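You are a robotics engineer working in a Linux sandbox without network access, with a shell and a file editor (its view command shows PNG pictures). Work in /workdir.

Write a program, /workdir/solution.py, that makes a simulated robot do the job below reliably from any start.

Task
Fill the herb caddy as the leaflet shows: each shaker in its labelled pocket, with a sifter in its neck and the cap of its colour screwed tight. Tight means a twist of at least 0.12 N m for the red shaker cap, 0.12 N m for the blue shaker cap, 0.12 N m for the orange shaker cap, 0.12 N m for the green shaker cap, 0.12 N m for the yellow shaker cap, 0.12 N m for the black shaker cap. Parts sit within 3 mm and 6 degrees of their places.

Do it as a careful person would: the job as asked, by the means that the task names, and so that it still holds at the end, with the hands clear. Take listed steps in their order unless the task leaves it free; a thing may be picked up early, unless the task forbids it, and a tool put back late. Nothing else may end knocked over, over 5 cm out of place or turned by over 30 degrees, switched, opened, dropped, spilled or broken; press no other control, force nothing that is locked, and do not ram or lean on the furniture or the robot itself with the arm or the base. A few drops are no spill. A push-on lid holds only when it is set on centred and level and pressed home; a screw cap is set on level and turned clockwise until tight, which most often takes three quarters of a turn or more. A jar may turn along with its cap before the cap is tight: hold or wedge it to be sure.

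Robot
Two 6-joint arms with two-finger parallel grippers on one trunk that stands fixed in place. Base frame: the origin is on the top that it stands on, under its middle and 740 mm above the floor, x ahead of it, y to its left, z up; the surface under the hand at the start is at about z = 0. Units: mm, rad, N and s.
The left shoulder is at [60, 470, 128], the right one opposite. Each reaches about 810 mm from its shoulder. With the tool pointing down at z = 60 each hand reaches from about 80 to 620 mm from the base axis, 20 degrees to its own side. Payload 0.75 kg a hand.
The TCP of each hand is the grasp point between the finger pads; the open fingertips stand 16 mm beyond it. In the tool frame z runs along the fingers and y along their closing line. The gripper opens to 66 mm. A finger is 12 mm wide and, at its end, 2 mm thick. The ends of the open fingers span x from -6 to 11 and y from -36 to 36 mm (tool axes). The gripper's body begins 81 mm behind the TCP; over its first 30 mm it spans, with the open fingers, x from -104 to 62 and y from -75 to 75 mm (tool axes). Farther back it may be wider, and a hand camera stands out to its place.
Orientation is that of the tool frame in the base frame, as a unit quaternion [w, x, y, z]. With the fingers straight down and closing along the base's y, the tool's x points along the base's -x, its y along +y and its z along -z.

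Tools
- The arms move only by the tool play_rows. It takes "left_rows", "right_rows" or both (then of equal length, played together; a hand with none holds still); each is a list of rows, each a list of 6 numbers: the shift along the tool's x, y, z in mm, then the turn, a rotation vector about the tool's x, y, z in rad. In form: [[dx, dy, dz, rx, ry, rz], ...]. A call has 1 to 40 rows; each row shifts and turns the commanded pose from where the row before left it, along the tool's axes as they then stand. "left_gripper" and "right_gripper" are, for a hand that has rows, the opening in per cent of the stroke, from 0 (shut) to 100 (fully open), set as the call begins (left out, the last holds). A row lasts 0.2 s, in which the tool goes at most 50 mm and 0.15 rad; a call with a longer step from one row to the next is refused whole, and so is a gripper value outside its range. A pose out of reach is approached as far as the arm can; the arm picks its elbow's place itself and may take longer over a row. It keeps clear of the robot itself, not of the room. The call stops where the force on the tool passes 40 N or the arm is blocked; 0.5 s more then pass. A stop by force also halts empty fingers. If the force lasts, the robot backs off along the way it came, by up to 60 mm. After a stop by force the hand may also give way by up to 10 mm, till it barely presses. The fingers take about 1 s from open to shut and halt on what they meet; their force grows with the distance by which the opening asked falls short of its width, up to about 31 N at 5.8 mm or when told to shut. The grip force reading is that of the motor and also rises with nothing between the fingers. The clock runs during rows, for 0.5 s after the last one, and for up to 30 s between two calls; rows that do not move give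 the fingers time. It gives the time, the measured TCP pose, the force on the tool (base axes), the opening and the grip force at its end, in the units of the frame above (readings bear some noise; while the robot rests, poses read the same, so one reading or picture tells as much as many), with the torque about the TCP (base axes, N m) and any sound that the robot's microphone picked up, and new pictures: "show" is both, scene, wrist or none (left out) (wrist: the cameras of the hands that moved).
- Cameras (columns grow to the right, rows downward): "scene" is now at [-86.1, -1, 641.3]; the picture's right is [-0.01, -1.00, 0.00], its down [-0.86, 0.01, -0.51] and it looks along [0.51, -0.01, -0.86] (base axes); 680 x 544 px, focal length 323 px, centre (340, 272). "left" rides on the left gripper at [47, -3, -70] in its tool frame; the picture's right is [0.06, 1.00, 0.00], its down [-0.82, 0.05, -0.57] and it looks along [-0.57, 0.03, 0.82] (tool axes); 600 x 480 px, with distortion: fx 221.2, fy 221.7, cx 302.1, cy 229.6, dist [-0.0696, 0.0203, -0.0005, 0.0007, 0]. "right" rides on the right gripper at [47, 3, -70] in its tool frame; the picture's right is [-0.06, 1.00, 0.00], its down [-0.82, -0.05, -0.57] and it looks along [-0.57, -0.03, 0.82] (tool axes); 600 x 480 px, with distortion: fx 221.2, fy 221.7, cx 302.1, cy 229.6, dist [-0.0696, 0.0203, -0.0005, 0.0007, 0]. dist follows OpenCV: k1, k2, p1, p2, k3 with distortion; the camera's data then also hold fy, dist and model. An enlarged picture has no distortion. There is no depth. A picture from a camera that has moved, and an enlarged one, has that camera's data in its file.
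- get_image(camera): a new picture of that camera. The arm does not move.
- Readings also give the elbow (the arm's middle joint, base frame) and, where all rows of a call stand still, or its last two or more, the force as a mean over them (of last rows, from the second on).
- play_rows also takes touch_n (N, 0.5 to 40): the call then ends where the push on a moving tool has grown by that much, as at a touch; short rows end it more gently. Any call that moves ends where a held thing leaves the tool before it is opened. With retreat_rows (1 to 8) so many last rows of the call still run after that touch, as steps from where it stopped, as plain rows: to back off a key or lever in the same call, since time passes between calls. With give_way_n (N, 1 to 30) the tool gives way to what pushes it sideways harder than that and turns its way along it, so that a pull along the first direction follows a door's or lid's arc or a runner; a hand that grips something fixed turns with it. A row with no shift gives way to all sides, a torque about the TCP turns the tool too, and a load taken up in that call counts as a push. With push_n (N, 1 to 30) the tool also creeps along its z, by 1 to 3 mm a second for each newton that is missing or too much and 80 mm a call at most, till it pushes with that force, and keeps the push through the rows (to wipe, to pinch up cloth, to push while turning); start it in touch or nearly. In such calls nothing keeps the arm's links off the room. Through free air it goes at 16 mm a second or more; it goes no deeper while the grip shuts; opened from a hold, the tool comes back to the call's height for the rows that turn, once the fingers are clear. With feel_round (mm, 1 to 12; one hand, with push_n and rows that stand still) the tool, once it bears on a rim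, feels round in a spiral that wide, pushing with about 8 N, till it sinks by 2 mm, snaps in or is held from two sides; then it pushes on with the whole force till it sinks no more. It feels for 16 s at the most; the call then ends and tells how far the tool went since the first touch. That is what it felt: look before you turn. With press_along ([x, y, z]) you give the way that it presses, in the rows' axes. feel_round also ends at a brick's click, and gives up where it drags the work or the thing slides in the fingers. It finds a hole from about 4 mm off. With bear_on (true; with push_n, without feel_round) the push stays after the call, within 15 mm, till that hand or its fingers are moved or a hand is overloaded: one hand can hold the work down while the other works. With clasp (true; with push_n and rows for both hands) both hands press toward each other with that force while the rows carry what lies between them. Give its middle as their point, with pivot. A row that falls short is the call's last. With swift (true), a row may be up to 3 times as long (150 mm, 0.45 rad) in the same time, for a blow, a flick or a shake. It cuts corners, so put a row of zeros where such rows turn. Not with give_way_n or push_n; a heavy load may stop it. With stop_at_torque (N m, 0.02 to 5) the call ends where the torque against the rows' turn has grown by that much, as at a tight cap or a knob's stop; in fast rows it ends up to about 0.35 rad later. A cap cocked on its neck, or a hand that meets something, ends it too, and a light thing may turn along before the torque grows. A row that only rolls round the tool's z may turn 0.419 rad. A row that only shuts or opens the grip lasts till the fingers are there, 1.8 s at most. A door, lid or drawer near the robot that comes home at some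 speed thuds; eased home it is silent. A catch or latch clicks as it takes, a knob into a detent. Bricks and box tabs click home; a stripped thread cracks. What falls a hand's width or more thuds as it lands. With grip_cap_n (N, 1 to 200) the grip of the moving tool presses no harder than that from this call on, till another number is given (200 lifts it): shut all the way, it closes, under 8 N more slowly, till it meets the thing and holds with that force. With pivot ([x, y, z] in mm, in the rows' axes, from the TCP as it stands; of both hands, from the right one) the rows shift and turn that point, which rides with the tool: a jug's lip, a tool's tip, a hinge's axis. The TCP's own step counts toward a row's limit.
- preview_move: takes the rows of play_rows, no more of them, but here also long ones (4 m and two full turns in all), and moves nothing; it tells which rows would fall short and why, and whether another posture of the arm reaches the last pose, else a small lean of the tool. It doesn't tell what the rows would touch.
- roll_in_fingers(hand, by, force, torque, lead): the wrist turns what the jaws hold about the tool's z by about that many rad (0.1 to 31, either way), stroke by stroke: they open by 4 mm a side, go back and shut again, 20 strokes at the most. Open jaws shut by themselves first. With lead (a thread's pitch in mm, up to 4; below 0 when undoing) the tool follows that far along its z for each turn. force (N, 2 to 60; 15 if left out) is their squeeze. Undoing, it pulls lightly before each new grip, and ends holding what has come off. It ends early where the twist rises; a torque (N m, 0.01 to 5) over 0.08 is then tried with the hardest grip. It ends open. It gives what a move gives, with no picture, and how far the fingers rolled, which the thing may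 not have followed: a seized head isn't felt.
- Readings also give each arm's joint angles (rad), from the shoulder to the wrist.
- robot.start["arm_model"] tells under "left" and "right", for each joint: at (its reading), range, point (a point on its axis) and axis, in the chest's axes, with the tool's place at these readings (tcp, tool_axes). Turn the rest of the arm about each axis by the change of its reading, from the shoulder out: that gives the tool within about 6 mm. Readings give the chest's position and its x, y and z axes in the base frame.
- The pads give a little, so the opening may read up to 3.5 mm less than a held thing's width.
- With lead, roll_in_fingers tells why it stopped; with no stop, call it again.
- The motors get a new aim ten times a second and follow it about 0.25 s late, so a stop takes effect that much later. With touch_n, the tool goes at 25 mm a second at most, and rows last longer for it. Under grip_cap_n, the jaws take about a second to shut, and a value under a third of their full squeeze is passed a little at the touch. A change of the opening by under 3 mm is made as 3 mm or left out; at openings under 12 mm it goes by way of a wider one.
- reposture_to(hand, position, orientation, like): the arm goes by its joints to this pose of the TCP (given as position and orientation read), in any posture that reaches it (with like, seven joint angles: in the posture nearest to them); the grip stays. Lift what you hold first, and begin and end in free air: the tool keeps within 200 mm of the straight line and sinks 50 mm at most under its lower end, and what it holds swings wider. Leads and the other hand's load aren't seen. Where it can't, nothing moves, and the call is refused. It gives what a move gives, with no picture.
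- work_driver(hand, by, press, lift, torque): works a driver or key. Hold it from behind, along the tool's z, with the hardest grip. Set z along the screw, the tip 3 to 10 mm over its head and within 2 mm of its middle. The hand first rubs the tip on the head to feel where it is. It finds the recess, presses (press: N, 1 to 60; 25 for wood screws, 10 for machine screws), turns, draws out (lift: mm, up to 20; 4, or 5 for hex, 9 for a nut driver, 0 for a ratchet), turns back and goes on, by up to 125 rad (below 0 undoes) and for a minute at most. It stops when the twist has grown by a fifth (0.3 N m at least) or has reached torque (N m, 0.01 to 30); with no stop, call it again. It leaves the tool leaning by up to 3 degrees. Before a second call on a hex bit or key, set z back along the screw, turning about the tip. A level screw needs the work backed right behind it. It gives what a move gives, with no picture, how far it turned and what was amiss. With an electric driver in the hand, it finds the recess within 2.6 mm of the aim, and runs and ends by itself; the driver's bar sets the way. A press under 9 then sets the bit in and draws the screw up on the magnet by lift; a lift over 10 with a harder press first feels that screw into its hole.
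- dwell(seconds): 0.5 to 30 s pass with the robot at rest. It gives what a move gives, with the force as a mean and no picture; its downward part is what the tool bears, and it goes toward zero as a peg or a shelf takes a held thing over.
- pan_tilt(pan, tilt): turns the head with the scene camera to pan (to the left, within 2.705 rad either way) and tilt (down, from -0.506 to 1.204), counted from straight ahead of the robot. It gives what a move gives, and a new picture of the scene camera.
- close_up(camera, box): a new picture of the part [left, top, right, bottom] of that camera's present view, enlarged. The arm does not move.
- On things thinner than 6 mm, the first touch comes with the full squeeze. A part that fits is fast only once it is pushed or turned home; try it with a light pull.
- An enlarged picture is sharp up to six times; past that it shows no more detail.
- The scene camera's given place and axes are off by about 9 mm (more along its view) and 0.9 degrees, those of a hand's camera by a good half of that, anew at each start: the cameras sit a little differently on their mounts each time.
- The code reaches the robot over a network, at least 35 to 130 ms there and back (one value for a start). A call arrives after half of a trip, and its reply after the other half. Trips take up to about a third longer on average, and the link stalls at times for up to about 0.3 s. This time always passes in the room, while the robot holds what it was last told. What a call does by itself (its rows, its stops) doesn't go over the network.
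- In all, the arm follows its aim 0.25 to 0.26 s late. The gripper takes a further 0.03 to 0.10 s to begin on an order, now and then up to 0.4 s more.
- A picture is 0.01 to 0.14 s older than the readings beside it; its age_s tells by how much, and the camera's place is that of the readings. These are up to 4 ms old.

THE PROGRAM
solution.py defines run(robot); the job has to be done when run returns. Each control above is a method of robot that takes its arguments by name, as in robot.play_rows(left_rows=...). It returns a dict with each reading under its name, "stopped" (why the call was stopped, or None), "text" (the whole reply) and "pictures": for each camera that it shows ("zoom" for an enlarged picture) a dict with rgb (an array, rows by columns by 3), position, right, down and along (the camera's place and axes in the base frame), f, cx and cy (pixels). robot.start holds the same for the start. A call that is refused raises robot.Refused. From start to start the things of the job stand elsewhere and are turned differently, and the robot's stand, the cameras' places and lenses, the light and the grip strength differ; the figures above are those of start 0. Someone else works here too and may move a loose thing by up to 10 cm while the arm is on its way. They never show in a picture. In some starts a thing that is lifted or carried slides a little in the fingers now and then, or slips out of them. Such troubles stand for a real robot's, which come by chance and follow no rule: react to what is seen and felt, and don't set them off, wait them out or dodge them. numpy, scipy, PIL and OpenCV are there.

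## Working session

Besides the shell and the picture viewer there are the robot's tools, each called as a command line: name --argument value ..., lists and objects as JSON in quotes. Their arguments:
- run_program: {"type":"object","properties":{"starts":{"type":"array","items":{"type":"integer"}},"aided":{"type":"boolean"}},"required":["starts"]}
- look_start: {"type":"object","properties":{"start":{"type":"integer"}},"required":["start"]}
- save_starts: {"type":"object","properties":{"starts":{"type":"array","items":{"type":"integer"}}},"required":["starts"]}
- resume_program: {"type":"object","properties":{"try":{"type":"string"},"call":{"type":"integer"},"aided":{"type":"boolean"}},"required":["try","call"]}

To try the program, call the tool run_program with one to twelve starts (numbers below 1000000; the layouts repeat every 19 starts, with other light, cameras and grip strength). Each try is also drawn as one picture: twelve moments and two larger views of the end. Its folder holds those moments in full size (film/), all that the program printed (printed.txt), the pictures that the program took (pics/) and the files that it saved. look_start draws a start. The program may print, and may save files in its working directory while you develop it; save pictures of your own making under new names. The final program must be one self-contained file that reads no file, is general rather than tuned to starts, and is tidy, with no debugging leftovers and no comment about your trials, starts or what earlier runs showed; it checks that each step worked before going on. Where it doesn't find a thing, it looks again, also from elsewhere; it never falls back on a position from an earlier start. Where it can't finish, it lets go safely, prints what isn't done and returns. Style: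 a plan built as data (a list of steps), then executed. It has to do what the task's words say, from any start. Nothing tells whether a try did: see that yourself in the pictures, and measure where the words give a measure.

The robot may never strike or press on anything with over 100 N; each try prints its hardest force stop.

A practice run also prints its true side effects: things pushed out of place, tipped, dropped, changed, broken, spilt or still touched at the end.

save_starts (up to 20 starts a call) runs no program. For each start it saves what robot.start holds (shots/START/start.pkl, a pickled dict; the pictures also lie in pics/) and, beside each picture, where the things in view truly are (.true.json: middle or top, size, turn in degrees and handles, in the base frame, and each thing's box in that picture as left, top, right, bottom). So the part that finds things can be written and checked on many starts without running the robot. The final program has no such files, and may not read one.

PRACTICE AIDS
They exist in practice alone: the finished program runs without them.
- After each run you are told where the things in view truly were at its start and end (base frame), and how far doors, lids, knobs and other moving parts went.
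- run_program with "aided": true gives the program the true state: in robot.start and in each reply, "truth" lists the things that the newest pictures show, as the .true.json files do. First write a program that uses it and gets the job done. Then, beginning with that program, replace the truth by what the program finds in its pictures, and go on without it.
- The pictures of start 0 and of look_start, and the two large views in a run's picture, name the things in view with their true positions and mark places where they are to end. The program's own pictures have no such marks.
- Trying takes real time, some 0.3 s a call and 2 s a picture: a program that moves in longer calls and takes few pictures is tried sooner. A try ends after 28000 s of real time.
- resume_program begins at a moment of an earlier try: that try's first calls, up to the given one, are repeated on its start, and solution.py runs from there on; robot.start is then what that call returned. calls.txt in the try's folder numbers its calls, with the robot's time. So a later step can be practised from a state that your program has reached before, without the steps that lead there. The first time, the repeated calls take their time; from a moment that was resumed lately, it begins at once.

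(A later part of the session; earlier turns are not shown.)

```bash
cd /workdir; cat src/p5_work.py
```

```text
# ------------------------------------------------------------------ handling

# How an upright thing is taken: the TCP's height over its foot, its axis along the tool's x, and the
# open gap.  A fallen one is pinched at the height of its waist, which then lies this deep in the tool.
Grasp = namedtuple("Grasp", "height ahead opening waist depth")
GRASPS = {"shaker": Grasp(58.0, 3.0, 60.0, 48.0, 6.0), "sifter": Grasp(23.5, 3.0, 47.0, 10.0, 12.0),
          "cap": Grasp(21.0, 0.0, 56.0, 12.0, 8.0)}
PICKING_REACH = 566.0
# How far the tool leans about its closing line to turn a thing: camera down, and camera up.
SWING = (-0.87, 0.70)


def leaning(yaw, lean):
    """The axes of a tool whose wrist is leant from the vertical towards its heading."""
    return turn(yaw * UP) @ turn([0, lean, 0]) @ DOWN


def pinch_of(thing, yaw, lean=0.0):
    """The tool pose that takes a fallen thing, with the fingertips just clear of what it lies on."""
    grasp, axes = GRASPS[thing.kind], leaning(yaw, lean)
    tool = pose(axes, carried(thing.pose, grasp.waist * UP) - axes @ [3, 0, grasp.depth])
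    tips = carried(tool, [(x, 0, TIP) for x in (-4, 10)])
    return shifted(tool, max(bottom_of(thing.kind, thing.pose) + 1.5 - tips[:, 2].min(), 0) * UP)


def grasp_of(thing, yaw):
    """The tool pose, of this heading, that takes a thing."""
    if slant_of(thing.pose) > LEANING:
        return pinch_of(thing, yaw)
    grasp, own = GRASPS[thing.kind], yaw - yaw_of(thing.pose)
    return thing.pose @ pointing_down(grasp.ahead * heading(own) + grasp.height * UP, own)


def yaws_for(kind, T):
    """The headings from which a thing of this kind and pose can be held."""
    if slant_of(T) > LEANING and tilt_of(T) > 0.2:
        return bearing(T[:3, 2]) + np.array([0, np.pi])
    return yaw_of(T) + np.arange(0, 2 * np.pi - 0.01, np.pi / 2 if kind == "shaker" else np.pi / 12)


def squared(kind, seat):
    """How a thing sits in the tool once the pads have centred it and turned it to lie flat between them."""
    axes = turn([0, -pitch_of(seat), 0]) @ DOWN
    twist = yaw_of(pose(axes.T) @ seat)
    twist -= wrapped(twist, np.pi / 2) if kind == "shaker" else 0
    waist = GRASPS[kind].waist * UP
    return pose(axes @ turn(twist * UP), carried(seat, waist) * [1, 0, 1] - axes @ waist)


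def unevenness(view, thing, yaw):
    """How strong the edges are where the fingertips would come down: a tray's rim shows so."""
    across, along = heading(yaw + np.pi / 2), heading(yaw)
    spots = grid([*range(-32, -21, 2), *range(22, 33, 2)], range(-12, 9, 2))
    points = at_height(place_of(thing), bottom_of(thing.kind, thing.pose) + 9) + spots[..., :1] * across + spots[..., 1:] * along
    grey = np.log(view.sample(view.pixels(points)).mean(-1) + 10)
    change = [np.abs(np.diff(part, axis=axis))[np.delete(seen, 0, axis) & np.delete(seen, -1, axis)]
              for part, seen in zip(np.split(grey, 2), np.split(view.shows(points), 2)) for axis in (0, 1)]
    return float(np.mean(np.append(ramp(np.concatenate(change), 0.06, 0.2), 0.1)))


class Hands(Bench):
    """Takes things up and puts them down."""

    def merit(self, arm, tool, opening, place):
        """How good a tool pose is to work in: clear of things and of the arm's own foot, and easy on the wrist."""
        roll = abs(arm.chain.roll_for(place, yaw_of(tool)))
        points = carried(tool, hand(opening))
        ahead = max(points[:, 0].max() - 500, 0)
        cramped = arm.chain.radius(carried(tool, grid((-25, 25), (-75, 75)) @ np.eye(2, 3))).min() < 108
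        return min(self.clearance(points, place), 12) - roll - 100 * (roll > FULL_ROLL or cramped) - 0.1 * ahead

    def best_yaw(self, arm, thing, view=None):
        def merit(yaw):
            rough = unevenness(view, thing, yaw) if view and thing.kind != "shaker" else 0
            return self.merit(arm, grasp_of(thing, yaw), GRASPS[thing.kind].opening, place_of(thing)) - 60 * rough

        return max(yaws_for(thing.kind, thing.pose), key=merit)

    def shut_on(self, arm, thing, tool):
        """Shuts the fingers on a thing at this tool pose; gives the thing as it then sits in the tool."""
        arm.move(tool, speed=12)
        if arm.tool[2, 3] > tool[2, 3] + 7:
            raise Trouble(f"something is in the way to the {thing.kind}")
        arm.settle(tool, level=1.5, upright=0.8 if thing.kind == "sifter" else 1.5)
        seat = squared(thing.kind, inverse(arm.tool) @ thing.pose)
        arm.grip(0)
        if not fingers_on(arm, thing.kind):
            raise Trouble(f"the fingers did not close on the {thing.kind}")
        return thing._replace(pose=seat)

    def close_on(self, arm, thing, yaw):
        """Takes a last close look at a thing from just above it, goes down and shuts the fingers."""
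        tool = grasp_of(thing, yaw)
        top = carried(inverse(tool) @ thing.pose, body_of(thing.kind))[:, 2].min()
        arm.travel(tool @ pose(None, (top - TIP - 8) * UP), SAFE_HEIGHT, GRASPS[thing.kind].opening)
        thing = self.sight(arm, thing, 8, doubt_of(thing))
        if thing is None:
            raise Trouble("the part has gone from under the hand")
        if thing.kind == "shaker" or slant_of(thing.pose) > LEANING:
            yaw = min(yaws_for(thing.kind, thing.pose), key=lambda other: abs(wrapped(other - yaw)))
        tool = grasp_of(thing, yaw)
        miss = carried(inverse(tool), arm.tool[:3, 3])
        if np.hypot(*miss[:2]) > 2.5:
            arm.settle(tool @ pose(None, miss[2] * UP), level=1.5, upright=2.5, tries=3)
        return self.shut_on(arm, thing, tool)

    def pick(self, arm, thing):
        tool = grasp_of(thing, self.best_yaw(self.use(arm), thing))
        back = max(SAFE_HEIGHT - tool[2, 3], 60) / -tool[2, 2]
        arm.travel(tool @ pose(None, -back * UP), SAFE_HEIGHT, GRASPS[thing.kind].opening)
        self.forget(thing)
        thing, view = self.examine(arm, thing)
        arm.held = self.close_on(arm, thing, self.best_yaw(arm, thing, view))
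        arm.move(arm.tool @ pose(None, -15 * UP), speed=12)

    def holding(self, arm, place, yaw, above=0.0):
        """The tool pose, of about this heading, in which the held thing stands at a pose or above it."""
        twist = yaw - yaw_of(place @ inverse(arm.held.pose))
        if arm.held.kind == "shaker":
            twist -= wrapped(twist, np.pi / 2)
        tool = place @ standing(above * UP, twist) @ inverse(arm.held.pose)
        return arm.chain.within_reach(tool, arm.held.pose[:3, 3])

    def bring(self, arm, target):
        """Takes the lowest way to a tool pose: whatever slips from the fingers should not fall far."""
        chain, ends, depth = arm.chain, np.array([arm.tool[:3, 3], target[:3, 3]]), arm.load[:, 2].max()
        detours = np.vstack([np.zeros(3), 75 * heading(np.arange(12) * np.pi / 6)])
        routes = []
        for first in ends[0] + detours:
            for last in ends[1] + detours:
                corners = np.array([ends[0], first, last, ends[1]])
                along = np.r_[0, np.cumsum(apart(corners[1:], corners[:-1]))]
                marks = np.linspace(0, along[-1], int(along[-1] / 12) + 2)
                places = np.stack([np.interp(marks, along, part) for part in corners.T], 1)
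                radii = chain.radius(places)
                if (places[:, 0].max() < ends[:, 0].max() + 10 and radii.max() < max(PICKING_REACH, *radii[[0, -1]]) + 1
                        and radii.min() > min(200, *radii[[0, -1]]) - 1):
                    routes.append(places)
        heights = np.split(self.headroom(arm, np.vstack(routes)), np.cumsum([len(places) for places in routes])[:-1])
        places, heights = min(zip(routes, heights), key=lambda pair: np.sum((pair[1] - depth + 20) ** 2))
        heights = np.minimum(heights, SAFE_HEIGHT - TIP + depth)
        heights[-1] = max(heights[-1], target[2, 3])
        steps = np.abs(np.arange(len(places)) - np.arange(len(places))[:, None])
        places[:, 2] = np.max(heights - 14 * np.maximum(steps - 1, 0), 1)
        attitudes = np.linspace(chain.polar(arm.tool)[3:], chain.polar(target)[3:], len(places))
        route = [chain.from_polar(np.r_[chain.polar(pose(DOWN, place))[:3], attitude])
                 for place, attitude in zip(places, attitudes)]
        arm.regain_aim()
        arm.move(route[0], *route[1:-1:2], route[-1], target, speed=35)

    def carry(self, arm, place, above, outward=None):
        """Brings the held thing over a pose, its camera looking `outward` if it can; gives the heading."""
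        def merit(yaw):
            facing_out = 0 if outward is None else 3 * np.cos(yaw - bearing(outward))
            return self.merit(arm, self.holding(arm, place, yaw), arm.opening + 10, place[:3, 3]) + facing_out

        yaw = max(yaws_for(arm.held.kind, place), key=merit)
        self.bring(arm, self.holding(arm, place, yaw, above))
        return yaw

    def let_go(self, arm, by=13):
        """Opens the fingers and draws them straight up."""
        arm.held = None
        if not arm.lost:
            arm.relax()
        arm.grip(min(arm.opening + by, STROKE))
        arm.move(raised(arm.tool, SAFE_HEIGHT), speed=25, free=False)

    def free_places(self, arms):
        """Places on the bare table that these arms reach, and how much room there is round each."""
        places = at_height(grid(np.arange(15, 420, 5), np.arange(-400, 401, 5)).reshape(-1, 2), 0)
        reach = np.array([arm.chain.radius(places) for arm in arms])
        open_table = self.open_table(places)
        room = [self.caddy_gap(places) - 55, open_table - 45, np.full(len(places), 20)]
        room += [apart(places, post.place) - post.radius - (115 if post.top > 120 else 55) for post in self.posts()]
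        room = np.min(room, 0) - 0.05 * np.abs(reach.max(0) - 400)
        fit = (open_table > 32) & (reach.max(0) < PICKING_REACH) & (room > -45)
        if not fit.any():
            raise Trouble("there is no free place on the table")
        return places[fit], room[fit]

    def touch_down(self, arm, tool):
        """Lowers the held thing from above a tool pose in which it rests on the table; gives it as it lies."""
        arm.move(shifted(tool, 4 * UP), speed=8, free=False)
        if arm.tool[2, 3] < tool[2, 3] + 10:
            arm.move(shifted(tool, -3 * UP), speed=3, free=False)
        thing = arm.held._replace(pose=arm.tool @ arm.held.pose)
        if arm.tool[2, 3] > tool[2, 3] + 6:
            self.bumps.append(Post(place_of(thing), 10, TRAY_RIM))
            raise Trouble("the table is not free there")
        return thing._replace(pose=shifted(thing.pose, -bottom_of(thing.kind, thing.pose) * UP))

    def set_down(self, arm, arms):
        """Stands the held thing on the table, if it can where all these arms reach it."""
        if askew(self.use(arm).held):
            thing = self.stand_up(arm)
        else:
            places, room = self.free_places(arms)
            place = standing(places[room.argmax()])
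            yaw = self.carry(arm, place, 22)
            self.check_held(arm)
            thing = self.touch_down(arm, self.holding(arm, place, yaw))
        self.loose.append(thing._replace(pose=on_table(thing.pose)))
        self.let_go(arm)
        return self.loose[-1]

    def turning_place(self, arm):
        """A free place, and a heading square to the arm, at which the hand has room to lean both ways."""
        swung = np.vstack([carried(pose(leaning(0, lean), 20 * UP), hand(STROKE)) for lean in (*SWING, 0)]
                          + [at_height(grid((-45, 0, 45), (-22, 22)).reshape(-1, 2), 0)])
        places = self.free_places([arm])[0]
        places = places[(places[:, :2] % 15 == 0).all(1) & (np.abs(arm.chain.radius(places) - 370) < 140)]
        choices = [(place, bearing(place - arm.chain.shoulder) + side * np.pi / 2) for place in places for side in (-1, 1)]
        if not choices:
            raise Trouble("there is no room to turn a thing over")
        sweeps = np.array([carried(standing(*choice), swung) for choice in choices])
        room = np.minimum(np.maximum(self.open_table(sweeps), sweeps[..., 2] - TRAY_RIM + 15).min(1), 25)
        room += [min(self.clearance(sweep, None), 40) for sweep in sweeps]
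        return choices[np.argmax(room - 0.02 * apart(sweeps.mean(1), arm.tool[:3, 3]))]

    def stand_up(self, arm):
        """Turns a thing that is held askew upright: lays it down, leans the hand and grips it anew, as often as need be."""
        place, yaw = self.turning_place(arm)
        kind = arm.held.kind

        def resting_tool(lean, above=0.0):
            return resting(kind, leaning(yaw, lean) @ arm.held.pose[:3, :3], place, above) @ inverse(arm.held.pose)

        self.bring(arm, resting_tool(0, 20))
        gripped = 0.0
        for _ in range(4):
            self.check_held(arm)
            pitch = wrapped(pitch_of(arm.held.pose) - 0.3) + 0.3
            quarters = min(range(-2, 3), key=lambda count: (max(abs(pitch - count * np.pi / 2 - np.mean(SWING)), 1.0), abs(count)))
            lean = pitch - quarters * np.pi / 2
            arm.move(*[resting_tool(step, 14) for step in np.linspace(gripped, lean, 5)], speed=15)
            thing = self.touch_down(arm, resting_tool(lean))
            if quarters == 0:
                return thing
            arm.held, gripped = None, SWING[quarters < 0]
            arm.relax()
            arm.grip(arm.opening + 7)
            swing = [pinch_of(thing, yaw, step) for step in np.linspace(lean, gripped, 5)]
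            arm.move(*[shifted(tool, 3 * UP) for tool in swing], speed=15, free=False)
            arm.held = self.shut_on(arm, thing, swing[-1])
            arm.move(shifted(arm.tool, 14 * UP), speed=10)
        raise Trouble(f"the {kind} cannot be stood up")
```

```bash
cd /workdir; cat src/p6_job.py
```

```text
# ------------------------------------------------------------------ the job

# Each part's way in: how far above its place the last look is taken and the rim is met, and how far
# past its place it is pressed.
Entry = namedtuple("Entry", "view rim press")
ENTRIES = {"shaker": Entry(40.0, 20.5, 3.0), "sifter": Entry(32.0, 6.0, 4.0), "cap": Entry(35.0, 14.0, 4.0)}
EASY_REACH, WORKING_REACH, LONGEST_SLIDE = 549.0, 557.0, 42.0
# Twists as the wrist reads them, its own friction included; 0.12 N m is asked for.
FIRM, TIGHT = 0.18, 0.3
# How far the wrist rolls, and how far a tight cap is turned back to square its shaker in the pocket.
WRIST_STOP, POCKET_PLAY = 2.85, 0.125


def sits(thing, place):
    """Whether a thing, as it is seen, stands level at this place and not above it."""
    return (apart(thing.pose[:3, 3], place[:3, 3]) < (6 if thing.kind == "cap" else 4.5)
            and thing.pose[2, 3] < place[2, 3] + 3.5 and slant_of(thing.pose) < 0.14)


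class Job(Hands):
    """The steps of the plan; each can be called again after a trouble."""

    def __init__(self, robot):
        super().__init__(robot)
        self.slid = np.zeros(3)
        self.doubted = None
        self.tight = set()

    def reach_to(self, places):
        """How far the nearer arm has to reach to each place."""
        return np.min([arm.chain.radius(places) for arm in self.arms], 0)

    # -- the caddy

    def best_slide(self):
        """The shift over bare table that brings the caddy's open pockets within easy reach."""
        pockets = np.array([self.pocket(colour)[:3, 3] for colour in POCKETS if colour not in self.tight])
        ring = grid(*[np.linspace(-half - 7, half + 7, 25) for half in CADDY_HALF])
        ring = carried(self.caddy, at_height(np.vstack([ring[0], ring[-1], ring[:, 0], ring[:, -1]]), 0))
        eye = self.overview.camera[:3, 3]

        def cost(shift):
            swept = np.vstack([ring + shift, ring + shift / 2])
            swept = swept[np.minimum(self.caddy_gap(swept), self.caddy_gap(swept + (eye - swept) * CADDY_TOP / eye[2])) > 4]
            blocked = shift.any() and not self.bare(swept).all()
            return 10 * max(self.reach_to(pockets + shift).max() - EASY_REACH, 0) + np.linalg.norm(shift) + 1e4 * blocked

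        shifts = at_height(grid(np.arange(-42, 1, 3), np.arange(-42, 43, 3)).reshape(-1, 2), 0)
        return min((shift for shift in shifts if np.linalg.norm(self.slid + shift) <= LONGEST_SLIDE), key=cost)

    def draw_caddy_near(self):
        """Slides the caddy a little, if a pocket is beyond both arms' reach, by a wall or a shaker in it."""
        if all(self.reach_to(self.pocket(colour)[:3, 3]) < WORKING_REACH for colour in POCKETS if colour not in self.tight):
            return
        shift = self.best_slide()
        if np.linalg.norm(shift) < 5:
            return
        if ("shaker", "red") in self.seated:
            handle = standing((*POCKETS["red"], POCKET_FLOOR + GRASPS["shaker"].height))
        else:
            handle = standing((*np.mean([POCKETS["red"], POCKETS["black"]], 0), CADDY_TOP - 13 + TIP))
        arm = self.use(self.nearer_arm(carried(self.caddy, handle[:3, 3])))
        own = min((0, np.pi), key=lambda own: abs(arm.chain.roll_for(self.caddy[:3, 3], yaw_of(self.caddy) + own)))
        handle = handle @ pointing_down(3 * heading(own), own)
        for height in (SAFE_HEIGHT + 20, handle[2, 3] + 30):
            arm.travel(raised(self.caddy @ handle, height), SAFE_HEIGHT, 56)
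            self.check_caddy(arm)
        arm.move(self.caddy @ handle, speed=12)
        arm.grip(0)
        if not 33 < arm.opening < 46:
            raise Trouble("the fingers did not close on the caddy")
        before, tool = self.caddy, arm.tool
        lead = shift
        for _ in range(5):
            arm.move(shifted(tool, lead), speed=5, free=False)
            left = shift - at_height(arm.tool[:3, 3] - tool[:3, 3], 0)
            if left @ shift < 2.5 * np.linalg.norm(shift):
                break
            lead = lead + 0.7 * left
        self.caddy = shifted(before, at_height(arm.tool[:3, 3] - tool[:3, 3], 0))
        self.slid += at_height(self.caddy[:3, 3] - before[:3, 3], 0)
        self.let_go(arm)
        self.check_caddy(arm)

    # -- bringing a part

    def locate(self, kind, colour):
        """The loose things that can serve as this part; looks again, then from the hands, if there is none."""
        colour = None if kind == "sifter" else colour
        for look in (list, self.survey, self.search):
            look()
            things = [thing for thing in self.loose if thing[:2] == (kind, colour)]
            if things:
                return things
        raise Trouble(f"no {kind} is to be found")

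    def fetch(self, kind, colour):
        """Takes a part into a hand that reaches its pocket, by way of the table if it lies too far off."""
        self.draw_caddy_near()
        pocket = self.pocket(colour)[:3, 3]
        able = [arm for arm in self.arms if arm.chain.radius(pocket) < WORKING_REACH] or [self.nearer_arm(pocket)]

        def taker(thing):
            arms = [arm for arm in able if arm.chain.radius(place_of(thing)) < PICKING_REACH]
            return min(arms or self.arms, key=lambda arm: arm.chain.radius(place_of(thing)))

        holder = next((arm for arm in self.arms if arm.held), None)
        if holder is None:
            things = self.locate(kind, colour)
            takers = [taker(thing) for thing in things]
            thing = min(things, key=lambda thing: (slant_of(thing.pose) > 0.1, taker(thing) not in able,
                                                   -takers.count(taker(thing)), apart(place_of(thing), pocket)))
            holder = taker(thing)
            self.pick(holder, thing)
        for _ in range(3):
            if holder in able and not askew(holder.held):
                return self.use(holder)
            thing = self.set_down(holder, self.arms)
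            holder = taker(thing)
            self.pick(holder, thing)
        raise Trouble(f"the {kind} cannot be brought to its place")

    # -- putting it in

    def seat_for(self, kind, colour):
        if kind == "shaker":
            return self.pocket(colour)
        return standing(carried(self.caddy @ self.seated["shaker", colour], NECK * UP))

    def note_shaker(self, colour, seen):
        """Keeps where a shaker stands, as far as its pocket's play allows."""
        seat = inverse(self.caddy) @ seen
        place = POCKETS[colour] + np.clip(seat[:2, 3] - POCKETS[colour], -2.5, 2.5)
        self.seated["shaker", colour] = standing(at_height(place, POCKET_FLOOR), yaw_of(seat))

    def check_shaker(self, arm, colour):
        """Measures where a shaker stands in its pocket, if enough of it shows."""
        shaker = self.caddy @ self.seated["shaker", colour]
        view = self.towards(arm, arm.look(carried(shaker, 1.2 * body_of("shaker"))), shaker[:3, 3])
        fit = find_near(view, "shaker", colour, shaker, 2, IN_POCKET)
        if fit is not None:
            self.note_shaker(colour, fit.pose)

    def insert(self, arm, colour):
        """Lowers the held part into its place, and keeps hold of it."""
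        kind = arm.held.kind
        place = self.seat_for(kind, colour)
        yaw = self.carry(arm, place, ENTRIES[kind].view, place[:3, 3] - self.caddy[:3, 3])
        for attempt in range(5):
            self.check_caddy(arm)
            if kind != "shaker":
                self.check_shaker(arm, colour)
            if not self.check_held(arm) or askew(arm.held):
                raise Trouble(f"the {kind} does not sit well in the fingers")
            place = self.seat_for(kind, colour)
            if self.lower(arm, place, self.wind_up(arm) if kind == "cap" else yaw, feel=attempt > 1):
                self.seated[kind, colour] = inverse(self.caddy) @ standing(place[:3, 3], yaw_of(arm.tool @ arm.held.pose))
                return
            arm.relax()
            arm.move(raised(arm.tool, self.holding(arm, place, yaw, ENTRIES[kind].view)[2, 3]), speed=10, free=False)
            arm.move(self.holding(arm, place, yaw, ENTRIES[kind].view))
        raise Trouble(f"the {kind} does not go in")

    def lower(self, arm, place, yaw, feel):
        """Centres the held part over the rim and lets it in, if need be by feeling round; True if it is home."""
        entry = ENTRIES[arm.held.kind]

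        def height():
            return (arm.tool @ arm.held.pose)[2, 3] - place[2, 3]

        def below(level):
            return height() < level and apart((arm.tool @ arm.held.pose)[:3, 3], place[:3, 3]) < 4

        hover = arm.over(self.holding(arm, place, yaw, entry.rim), 5)
        arm.move(hover, speed=10)
        arm.settle(hover, arm.held.pose[:3, 3], level=0.6)
        for depth in (3.5, 5.5):
            if not below(entry.rim - 2.5):
                arm.dip(height() - entry.rim + depth)
        if feel and not below(entry.rim - 2.5):
            arm.let_feel(arm.rows([STILL] * 3, push_n=10, feel_round=3))
            arm.relax()
        if not below(entry.rim - 2.5):
            return False
        if height() > 7:
            arm.move(arm.over(self.holding(arm, place, yaw), 3), speed=6, free=False)
        arm.dip(min(height(), 6) + entry.press)
        if arm.held.kind != "shaker":
            self.check_held(arm)
        return below(3.5) and slant_of(arm.tool @ arm.held.pose) < 0.12

    def confirm(self, arm, kind, colour):
        """Looks whether a part that has been let go sits in its place, and gives its pose.

        After a second look in vain the part is taken out again or, if it is not seen, counts as loose;
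        only a cap that was felt to be tight is left as it is.
        """
        caddy = self.fit_caddy(arm, arm.look(), on_table(self.caddy), NEAR_BY)
        self.caddy = self.caddy if caddy is None else caddy
        place = self.caddy @ self.seated[kind, colour]
        seen = self.sight(arm, Thing(kind, colour, place), 10, STANDING)
        again, self.doubted = self.doubted == (kind, colour), None
        if seen and sits(seen, place):
            if kind == "shaker":
                self.note_shaker(colour, seen.pose)
            return seen.pose
        if not again:
            self.doubted = kind, colour
            self.seek_caddy(arm)
        elif colour in self.tight:
            return place
        else:
            del self.seated[kind, colour]
            if seen:
                self.pick(arm, seen._replace(colour=None if kind == "sifter" else colour))
        raise Trouble(f"the {kind} does not sit in its place")

    def put_in(self, kind, colour):
        if (kind, colour) not in self.seated:
            arm = self.fetch(kind, colour)
            self.insert(arm, colour)
            self.let_go(arm)
        else:
            arm = self.hover_over(colour)
        self.confirm(arm, kind, colour)

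    def hover_over(self, colour):
        pocket = self.pocket(colour)[:3, 3]
        arm = self.use(self.nearer_arm(pocket))
        roll = np.clip(arm.chain.roll_for(pocket, bearing(pocket - self.caddy[:3, 3])), -FULL_ROLL, FULL_ROLL)
        yaw = bearing(pocket - arm.chain.shoulder) + roll
        arm.travel(pointing_down(at_height(pocket, SAFE_HEIGHT), yaw), SAFE_HEIGHT, STROKE)
        return arm

    # -- screwing a cap

    def wind_up(self, arm):
        """Rolls the free hand back as far as it goes; gives its heading."""
        arm.roll(-FULL_ROLL - arm.wrist, 0.35)
        return yaw_of(arm.tool)

    def nip_up(self, arm):
        """Turns on in small steps, reading the twist at rest; True once it is well over what is asked."""
        firm = 0
        for step in range(16):
            if arm.wrist > WRIST_STOP + 0.06 or step > 5 and not firm:
                break
            arm.roll(0.025, 0.025)
            firm += arm.twist > FIRM
            if firm >= (2 if arm.twist > TIGHT else 8):
                return True
        return False

    def twist(self, arm, colour):
        """Turns a gripped cap until it is tight or the wrist can go no farther, and lets go of it."""
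        for _ in range(5):
            if arm.wrist > WRIST_STOP - 0.05 or not fingers_on(arm, "cap"):
                break
            arm.roll(min(3.8, WRIST_STOP - arm.wrist), 0.1, THREAD_PITCH, stop_at_torque=0.1)
            if (arm.reply["stopped"] or arm.twist > FIRM) and self.nip_up(arm):
                self.tight.add(colour)
                arm.roll(-POCKET_PLAY, 0.05)
                break
        self.let_go(arm, STROKE)

    def screw_on(self, colour):
        if ("cap", colour) not in self.seated:
            arm = self.fetch("cap", colour)
            self.insert(arm, colour)
            arm.held = None
            self.twist(arm, colour)
        else:
            arm = self.hover_over(colour)
        for _ in range(4):
            seen = self.confirm(arm, "cap", colour)
            if colour in self.tight:
                return
            self.close_on(arm, Thing("cap", colour, standing(seen[:3, 3])), self.wind_up(arm))
            self.twist(arm, colour)
        raise Trouble("the cap does not get tight")

    # -- troubles and the end

    def recover(self, afresh):
        """Frees the hands and looks at everything anew; a thing still held is set down only to start afresh."""
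        for arm in self.arms:
            if arm.held and fingers_on(arm, arm.held.kind):
                arm.move(raised(arm.tool, SAFE_HEIGHT - TIP + arm.load[:, 2].max()), speed=20, free=False)
            else:
                self.let_go(arm)
        self.survey()
        if afresh:
            self.clear_hands()

    def clear_hands(self):
        """Leaves both hands empty and clear of the work."""
        for arm in self.arms:
            if arm.held:
                self.set_down(arm, [arm])
            self.park(arm)


ORDER = ("orange", "red", "green", "blue", "black", "yellow")
Step = namedtuple("Step", "words action arguments")
PLAN = ([Step("find the caddy and its parts", Job.survey, ())]
        + [Step(f"calibrate the {side} arm", Job.calibrate, (side,)) for side in ("right", "left")]
        + [Step("look for any part that the head did not find", Job.search, ())]
        + [Step(f"stand the {colour} shaker in its pocket", Job.put_in, ("shaker", colour)) for colour in ORDER]
        + [Step(f"put a sifter in the {colour} shaker", Job.put_in, ("sifter", colour)) for colour in ORDER]
        + [Step(f"screw the {colour} cap tight", Job.screw_on, (colour,)) for colour in ORDER]
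        + [Step("clear the hands", Job.clear_hands, ())])
ATTEMPTS = 7


def carry_out(job, step):
    """Tries a step, again after each trouble; True once it has worked."""
    for attempt in range(ATTEMPTS):
        try:
            if attempt:
                job.recover(afresh=attempt > 1)
            step.action(job, *step.arguments)
            return True
        except (Trouble, job.robot.Refused) as trouble:
            print(f"{step.words}: {trouble}")
    return False


def run(robot):
    job = Job(robot)
    for number, step in enumerate(PLAN):
        if not carry_out(job, step):
            carry_out(job, PLAN[-1])
            print("Not done: " + "; ".join(step.words for step in PLAN[number:-1]))
            return
    print("The caddy is filled.")
```

```bash
cd /workdir; cat src/p2_vision.py | sed -n 1,300p
```

```text
# ------------------------------------------------------------------ pictures

TABLE_RGB = np.array([200.0, 175.0, 135.0])
# hue, its tolerance, least saturation
TINTS = {"red": (0, 10, 0.42), "orange": (25, 7, 0.58), "yellow": (51, 7, 0.55),
         "green": (128, 26, 0.25), "blue": (218, 16, 0.42)}


def hsv_of(rgb):
    flat = np.ascontiguousarray(rgb, np.float32).reshape(1, -1, 3) / 255
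    return np.moveaxis(cv2.cvtColor(flat, cv2.COLOR_RGB2HSV).reshape(np.shape(rgb)), -1, 0)


def likeness(kind, rgb):
    """How much each colour is of a kind, from 0 to 1."""
    if kind == "any":
        return np.ones(np.shape(rgb)[:-1])
    if kind.startswith("not "):
        return 1 - likeness(kind[4:], rgb)
    hue, saturation, value = hsv_of(rgb)

    def near(middle, tolerance):
        return ramp(-np.abs(wrapped(hue - middle, 360)), -1.6 * tolerance, -0.8 * tolerance)

    if kind == "black":
        return ramp(-value, -0.5, -0.4) * ramp(-saturation * value, -0.13, -0.09)
    if kind == "white":
        return ramp(-saturation, -0.25, -0.15) * ramp(value, 0.2, 0.3)
    if kind == "table":
        return np.maximum(likeness("wood", rgb), ramp(value, 0.86, 0.92) * ramp(-saturation, -0.3, -0.2))
    if kind == "wood":
        return (near(38, 11) * ramp(saturation, 0.13, 0.2) * ramp(-saturation, -0.72, -0.62)
                * ramp(value, 0.25, 0.35))
    middle, tolerance, least = TINTS[kind]
    return near(middle, tolerance) * ramp(saturation, least - 0.05, least + 0.08) * ramp(value, 0.1, 0.16)


def meeting(inner, outer, within, beyond):
    """How well the colours on the two sides of an edge are of the kinds expected there."""
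    if inner in ("dark", "bright"):
        rise = np.log((beyond.mean(-1) + 8) / (within.mean(-1) + 8))
        return ramp(rise if inner == "dark" else -rise, 0.05, 0.3)
    return likeness(inner, within) * likeness(outer, beyond)


def balanced(rgb, gains=(1, 1, 1)):
    """A picture times its gains, in which overexposed wood and orange have their red back."""
    red, green, blue = np.moveaxis(np.asarray(rgb, np.float32) * np.asarray(gains, np.float32), -1, 0)
    hue = np.where(blue > 0.55 * green, 40, np.where(green - blue < 0.72 * (red - blue), 27, 60))
    restored = np.maximum(red, blue + (green - blue) * 60 / hue).astype(np.float32)
    return np.stack([np.where(rgb[..., 0] >= 244, restored, red), green, blue], -1)


def balance_of(rgb):
    """The gains that give the wood in a picture its standard colour; None if little wood shows."""
    some = balanced(rgb[::4, ::4])
    hue, saturation, value = hsv_of(some)
    wood = (hue > 20) & (hue < 70) & (saturation > 0.1) & (saturation < 0.55) & (value > 0.3) & (some[..., 1] < 250)
    return TABLE_RGB / np.median(some[wood], 0) if wood.mean() > 0.06 else None


def camera_pose(picture):
    u, _, v = np.linalg.svd(np.array([picture["right"], picture["down"], picture["along"]], float).T)
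    return pose(u @ v, picture["position"])


class View:
    """A colour-balanced picture, its camera's pose, and a mask of what is known to be in the way."""

    def __init__(self, picture, camera, gains):
        self.image = balanced(picture["rgb"], gains)
        glare = ramp(picture["rgb"].min(2, keepdims=True).astype(np.float32), 205, 240)
        self.image += glare * (self.image.max(2, keepdims=True) - self.image)
        self.focal = np.array([picture["f"], picture.get("fy", picture["f"])], float)
        self.centre = np.array([picture["cx"], picture["cy"]], float) - 0.5
        self.distortion = picture.get("dist")
        self.camera = camera
        self.size = np.array(self.image.shape[1::-1])
        self.clear = np.ones(self.image.shape[:2], np.float32)
        self.maps = {}

    def pixels_of(self, local):
        """Pixels of points given in the camera's frame."""
        flat = local[..., :2] / np.maximum(local[..., 2:], 1.0)
        if self.distortion is not None:
            k1, k2, p1, p2, k3 = self.distortion
            x, y = np.moveaxis(np.clip(flat, -4, 4), -1, 0)
            r2 = np.minimum(x * x + y * y, 4.5)
            k = 1 + r2 * (k1 + r2 * (k2 + r2 * k3))
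            flat = np.stack([x * k + 2 * p1 * x * y + p2 * (r2 + 2 * x * x),
                             y * k + p1 * (r2 + 2 * y * y) + 2 * p2 * x * y], -1)
        return np.clip(flat * self.focal + self.centre, -20000, 20000)

    def pixels(self, points):
        return self.pixels_of(carried(inverse(self.camera), points))

    def sample(self, pixels, image=None):
        image = self.image if image is None else image
        flat = pixels.reshape(-1, 2).astype(np.float32)
        rows = np.vstack([flat, np.zeros((512 - len(flat) % 512, 2), np.float32)]).reshape(-1, 512, 2)
        values = cv2.remap(image, rows, None, cv2.INTER_LINEAR, borderMode=cv2.BORDER_CONSTANT)
        return values.reshape((-1,) + image.shape[2:])[:len(flat)].reshape(pixels.shape[:-1] + image.shape[2:])

    def share(self, kind, points):
        """How much the picture shows this kind of colour at each point."""
        if kind not in self.maps:
            self.maps[kind] = likeness(kind, cv2.GaussianBlur(self.image, (0, 0), 0.7)).astype(np.float32)
        pixels = self.pixels(points)
        return self.sample(pixels, self.maps[kind]) * self.sample(pixels, self.clear)

    def shows(self, points):
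        return self.sample(self.pixels(points), self.clear) > 0.99

    def without(self, bodies):
        """The same view with convex bodies, each given by points, masked."""
        view = copy.copy(self)
        view.clear = self.clear.copy()
        for points in bodies:
            local = carried(inverse(self.camera), points)
            if local[:, 2].min() > 3:
                hull = cv2.convexHull(np.round(self.pixels_of(local)).astype(np.int32))
                cv2.fillConvexPoly(view.clear, hull, 0)
                cv2.polylines(view.clear, [hull], True, 0, 5)
        return view

    def box_round(self, points):
        """The part of the picture that holds these points, as close_up takes it."""
        pixels = self.pixels(points).reshape(-1, 2)
        low, high = np.clip(pixels.min(0), 0, self.size - 20), np.clip(pixels.max(0), 20, self.size)
        return [int(low[0]), int(low[1]), int(np.ceil(high[0])), int(np.ceil(high[1]))]


# ------------------------------------------------------------------ outlines

# Points on an edge, its direction there, a direction to its outer side, the colours on both sides,
# and how many pixels from the edge these are read at least.
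Edge = namedtuple("Edge", "points along out inner outer margin", defaults=[1.5])


def circle(radius, z, count=40):
    out = heading(np.arange(count) * 2 * np.pi / count)
    return radius * out + z * UP, out


def rounded_square(half, corner, z):
    """Points round a square with round corners, and their outward normals."""
    straight = half - corner
    bend = heading(np.radians([15, 35, 55, 75]))
    side = np.array([[half, y, 0] for y in np.linspace(-straight, straight, 11)])
    points = np.vstack([side, [straight, straight, 0] + corner * bend])
    out = np.vstack([np.tile([1.0, 0, 0], (len(side), 1)), bend])
    quarters = [turn(k * np.pi / 2 * UP).T for k in range(4)]
    return np.vstack([points @ q for q in quarters]) + z * UP, np.vstack([out @ q for q in quarters])


def facing(points, out, eye):
    """The cosine between a wall's normal and the way to the eye."""
    way = eye - points
    return np.sum(out * way, 1) / np.linalg.norm(way, axis=1)


def flanks(points, out, eye, heights, inner, outer):
    """The two upright edges along which a wall of this cross-section ends for the eye."""
    across = np.cross(UP, eye) / max(np.hypot(*eye[:2]), 1e-6)
    way = points[:, :2] - eye[:2]
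    angle = np.arctan2(way @ across[:2], way @ -eye[:2] / max(np.hypot(*eye[:2]), 1e-6))
    if np.ptp(angle) > 2.2:
        return []
    ends = [angle.argmin(), angle.argmax()]
    return [Edge(at_height(points[i], 0) + np.outer(heights, UP), np.tile(UP, (len(heights), 1)),
                 np.tile(out[i], (len(heights), 1)), inner, outer) for i in ends]


def caddy_outline(eye, colour=None):
    edges = []
    for name, pocket in POCKETS.items():
        rim = ([(x, s * LABEL_HALF[1], 0, s) for s in (-1, 1) for x in np.linspace(-26, 26, 14)]
               + [(s * LABEL_HALF[0], y, s, 0) for s in (-1, 1) for y in np.linspace(-6, 6, 6)])
        rim = np.array(rim, float)
        out = at_height(rim[:, 2:], 0)
        edges.append(Edge(at_height(rim[:, :2] + pocket + LABEL_SHIFT, CADDY_TOP),
                          np.cross(UP, out), out, name, "wood", 2.0))
    return edges


def shaker_outline(eye, colour):
    """The band's edges where it faces the eye, and the herbs: their top from above, their foot from the side."""
    sides = ("dark", "bright") if colour == "black" else (colour, "not " + colour)
    points, out = rounded_square(SHAKER_HALF, SHAKER_CORNER, 0)
    along = np.cross(UP, out)
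    edges = flanks(points, out, eye, np.linspace(BAND[0] + 3, BAND[1] - 3, 8), *sides)
    for z, way in zip(BAND, (-UP, UP)):
        seen = facing(points + z * UP, out, eye) > 0.1
        edges.append(Edge(points[seen] + z * UP, along[seen], np.tile(way, (seen.sum(), 1)), *sides))
    if eye[2] - HERB_TOP < 0.6 * np.hypot(*eye[:2]):
        points = rounded_square(HERB_HALF, HERB_CORNER, HERB_FOOT)[0]
        seen = facing(points, out, eye) * np.sign(eye[2] - HERB_FOOT) > 0.1
        sides = ("dark", "bright") if colour == "black" else ("any", "any")
        return [*edges, *flanks(points, out, eye, np.linspace(HERB_FOOT + 3, BAND[0] - 3, 6), *sides),
                Edge(points[seen], along[seen], np.tile(-UP, (seen.sum(), 1)), *sides)]
    seen = np.abs(facing(points + BAND[1] * UP, out, eye) + 0.14) < 0.14
    edges.append(Edge(points[seen] + BAND[1] * UP, along[seen], out[seen], "dark", "bright"))
    points, out = rounded_square(HERB_HALF, HERB_CORNER, HERB_TOP)
    seen = facing(points, out, eye) > -0.25
    return edges + [Edge(points[seen], along[seen], out[seen], "bright", "dark")]


def ring(radius, z, count, seen, rise, inner, outer):
    """The part of a circle that `seen` picks by its points and normals; `rise` tips its outer side up."""
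    points, out = circle(radius, z, count)
    picked = seen(points, out)
    return Edge(points[picked], np.cross(UP, out[picked]), out[picked] + rise * UP, inner, outer)


def rim_outline(eye, radius, top, bevel, inner, outer, count):
    """A disc's bevelled rim: its silhouette, and the bevel's lower edge where the wall faces the eye."""
    if eye[2] < top:
        return [ring(radius - bevel / 2, top - bevel / 4, count, lambda *wall: facing(*wall, eye) > 0.05, 1, inner, outer)]
    rim, out = circle(radius, top - bevel, count)
    near = facing(rim, out, eye)
    rim += np.where(facing(rim, out + UP, eye)[:, None] < 0, bevel * (UP - out), 0)
    return [Edge(rim[seen], np.cross(UP, out[seen]), way[seen], inner, beyond)
            for seen, way, beyond in ((near < 0, out, outer), (near > 0.08, out - UP, "any"))]


def underside_outline(eye, radius, z, count, inner, outer):
    """The silhouette of a disc's lower edge."""
    side = np.sign(eye[2] - z)
    return ring(radius, z, count, lambda *wall: side * facing(*wall, eye) > 0.05, -1, inner, outer)


def mouth_outline(eye, radius, count):
    """The edge between a hollow's shadow and the bright rim round it, if the eye looks into it."""
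    return ring(radius, 0, count, lambda points, out: points[:, 2] > eye[2], 0, "dark", "bright")


def sifter_outline(eye, colour=None):
    points, out = circle(HOLE_RADIUS, SIFTER_TOP - PLATE * (eye[2] < SIFTER_TOP), 10)
    points = (np.vstack([np.zeros(3), circle(HOLE_RING, 0, 6)[0]])[:, None] + points).reshape(-1, 3)
    out = np.tile(out, (7, 1))
    edges = rim_outline(eye, SIFTER_RADIUS, SIFTER_TOP, SIFTER_BEVEL, "white", "any", 32)
    if eye[2] - SIFTER_TOP > 0.4 * np.hypot(*eye[:2]):
        return [Edge(points, np.cross(UP, out), out, "any", "white"), *edges]
    seen = apart(points + (eye - points) * points[:, 2:] / np.maximum(points[:, 2:] - eye[2], 1), np.zeros(2)) < PLUG_BORE - 1
    return [Edge(points[seen], np.cross(UP, out[seen]), out[seen], "any", "white"), *edges,
            underside_outline(eye, SIFTER_RADIUS, PLUG_TOP, 32, "white", "any"),
            underside_outline(eye, PLUG_RADIUS, 0, 32, "white", "any"), mouth_outline(eye, PLUG_BORE, 32)]


def cap_outline(eye, colour):
    """At its foot a cap's wall mirrors what it stands on, so any colour will do there."""
    sides = (colour, "not " + colour)
    return [*flanks(*circle(CAP_RADIUS, 0, 72), eye, np.linspace(3, CAP_TOP - 4, 6), *sides),
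            underside_outline(eye, CAP_RADIUS, 0.9, 72, "any", sides[1]), mouth_outline(eye, CAP_BORE, 48),
            *rim_outline(eye, CAP_RADIUS, CAP_TOP, CAP_BEVEL, *sides, 72)]


Kind = namedtuple("Kind", "outline top width symmetry")
KINDS = {"caddy": Kind(caddy_outline, CADDY_TOP, 2 * CADDY_HALF[0], 2 * np.pi),
         "shaker": Kind(shaker_outline, SHAKER_TOP, 2 * SHAKER_HALF, np.pi / 2),
         "sifter": Kind(sifter_outline, SIFTER_TOP, 2 * SIFTER_RADIUS, np.pi / 3),
         "cap": Kind(cap_outline, CAP_TOP, 2 * CAP_RADIUS, None)}


def body_of(kind):
    """Points that span a thing, in its own frame."""
    if kind == "caddy":
        return np.vstack([at_height(grid([-1, 1], [-1, 1]).reshape(-1, 2) * CADDY_HALF, z) for z in (0, CADDY_TOP)])
    if kind == "shaker":
        return np.vstack([rounded_square(SHAKER_HALF, SHAKER_CORNER, z)[0] for z in (0, 64)]
                         + [circle(18, SHAKER_TOP, 16)[0]])
    if kind == "sifter":
        return np.vstack([circle(PLUG_RADIUS, 0, 24)[0]] + [circle(SIFTER_RADIUS, z, 24)[0] for z in (PLUG_TOP, SIFTER_TOP)])
    return np.vstack([circle(CAP_RADIUS, z, 24)[0] for z in (0, CAP_TOP)])


# ------------------------------------------------------------------ fitting an outline

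# seen: the share of the edge points in view that were found; count: how many that is;
# firmness: the information that the picture gave on a nudge of the pose.
Fit = namedtuple("Fit", "pose seen count firmness")


def trace(view, T, edge, reach):
    """Looks across an edge, `reach` mm to each side, for where its two colours meet."""
    points = carried(T, edge.points)
    here = view.pixels(points)
    along = view.pixels(points + 0.1 * edge.along @ T[:3, :3].T) - here
    normal = along[:, ::-1] * [1, -1] / (np.linalg.norm(along, axis=1, keepdims=True) + 1e-9)
    normal *= np.sign(np.sum(normal * (view.pixels(points + 0.1 * edge.out @ T[:3, :3].T) - here), 1))[:, None]
    scale = view.focal[0] / max(np.mean(carried(inverse(view.camera), points)[:, 2]), 20.0)
    span = max(reach * scale, 1.5)
    step = max(0.5, span / 24)
    side = int(np.ceil(max(edge.margin, 0.45 * scale) / step))
    half = int(np.ceil(span / step))
    offsets = step * np.arange(-half - side - 2, half + side + 3)
    across = here[:, None] + offsets[None, :, None] * normal[:, None]
    colours, clear = view.sample(across), view.sample(across, view.clear) > 0.99
    change = np.linalg.norm(np.gradient(colours, axis=1), axis=2)
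    at = np.arange(side + 2, len(offsets) - side - 2)
```

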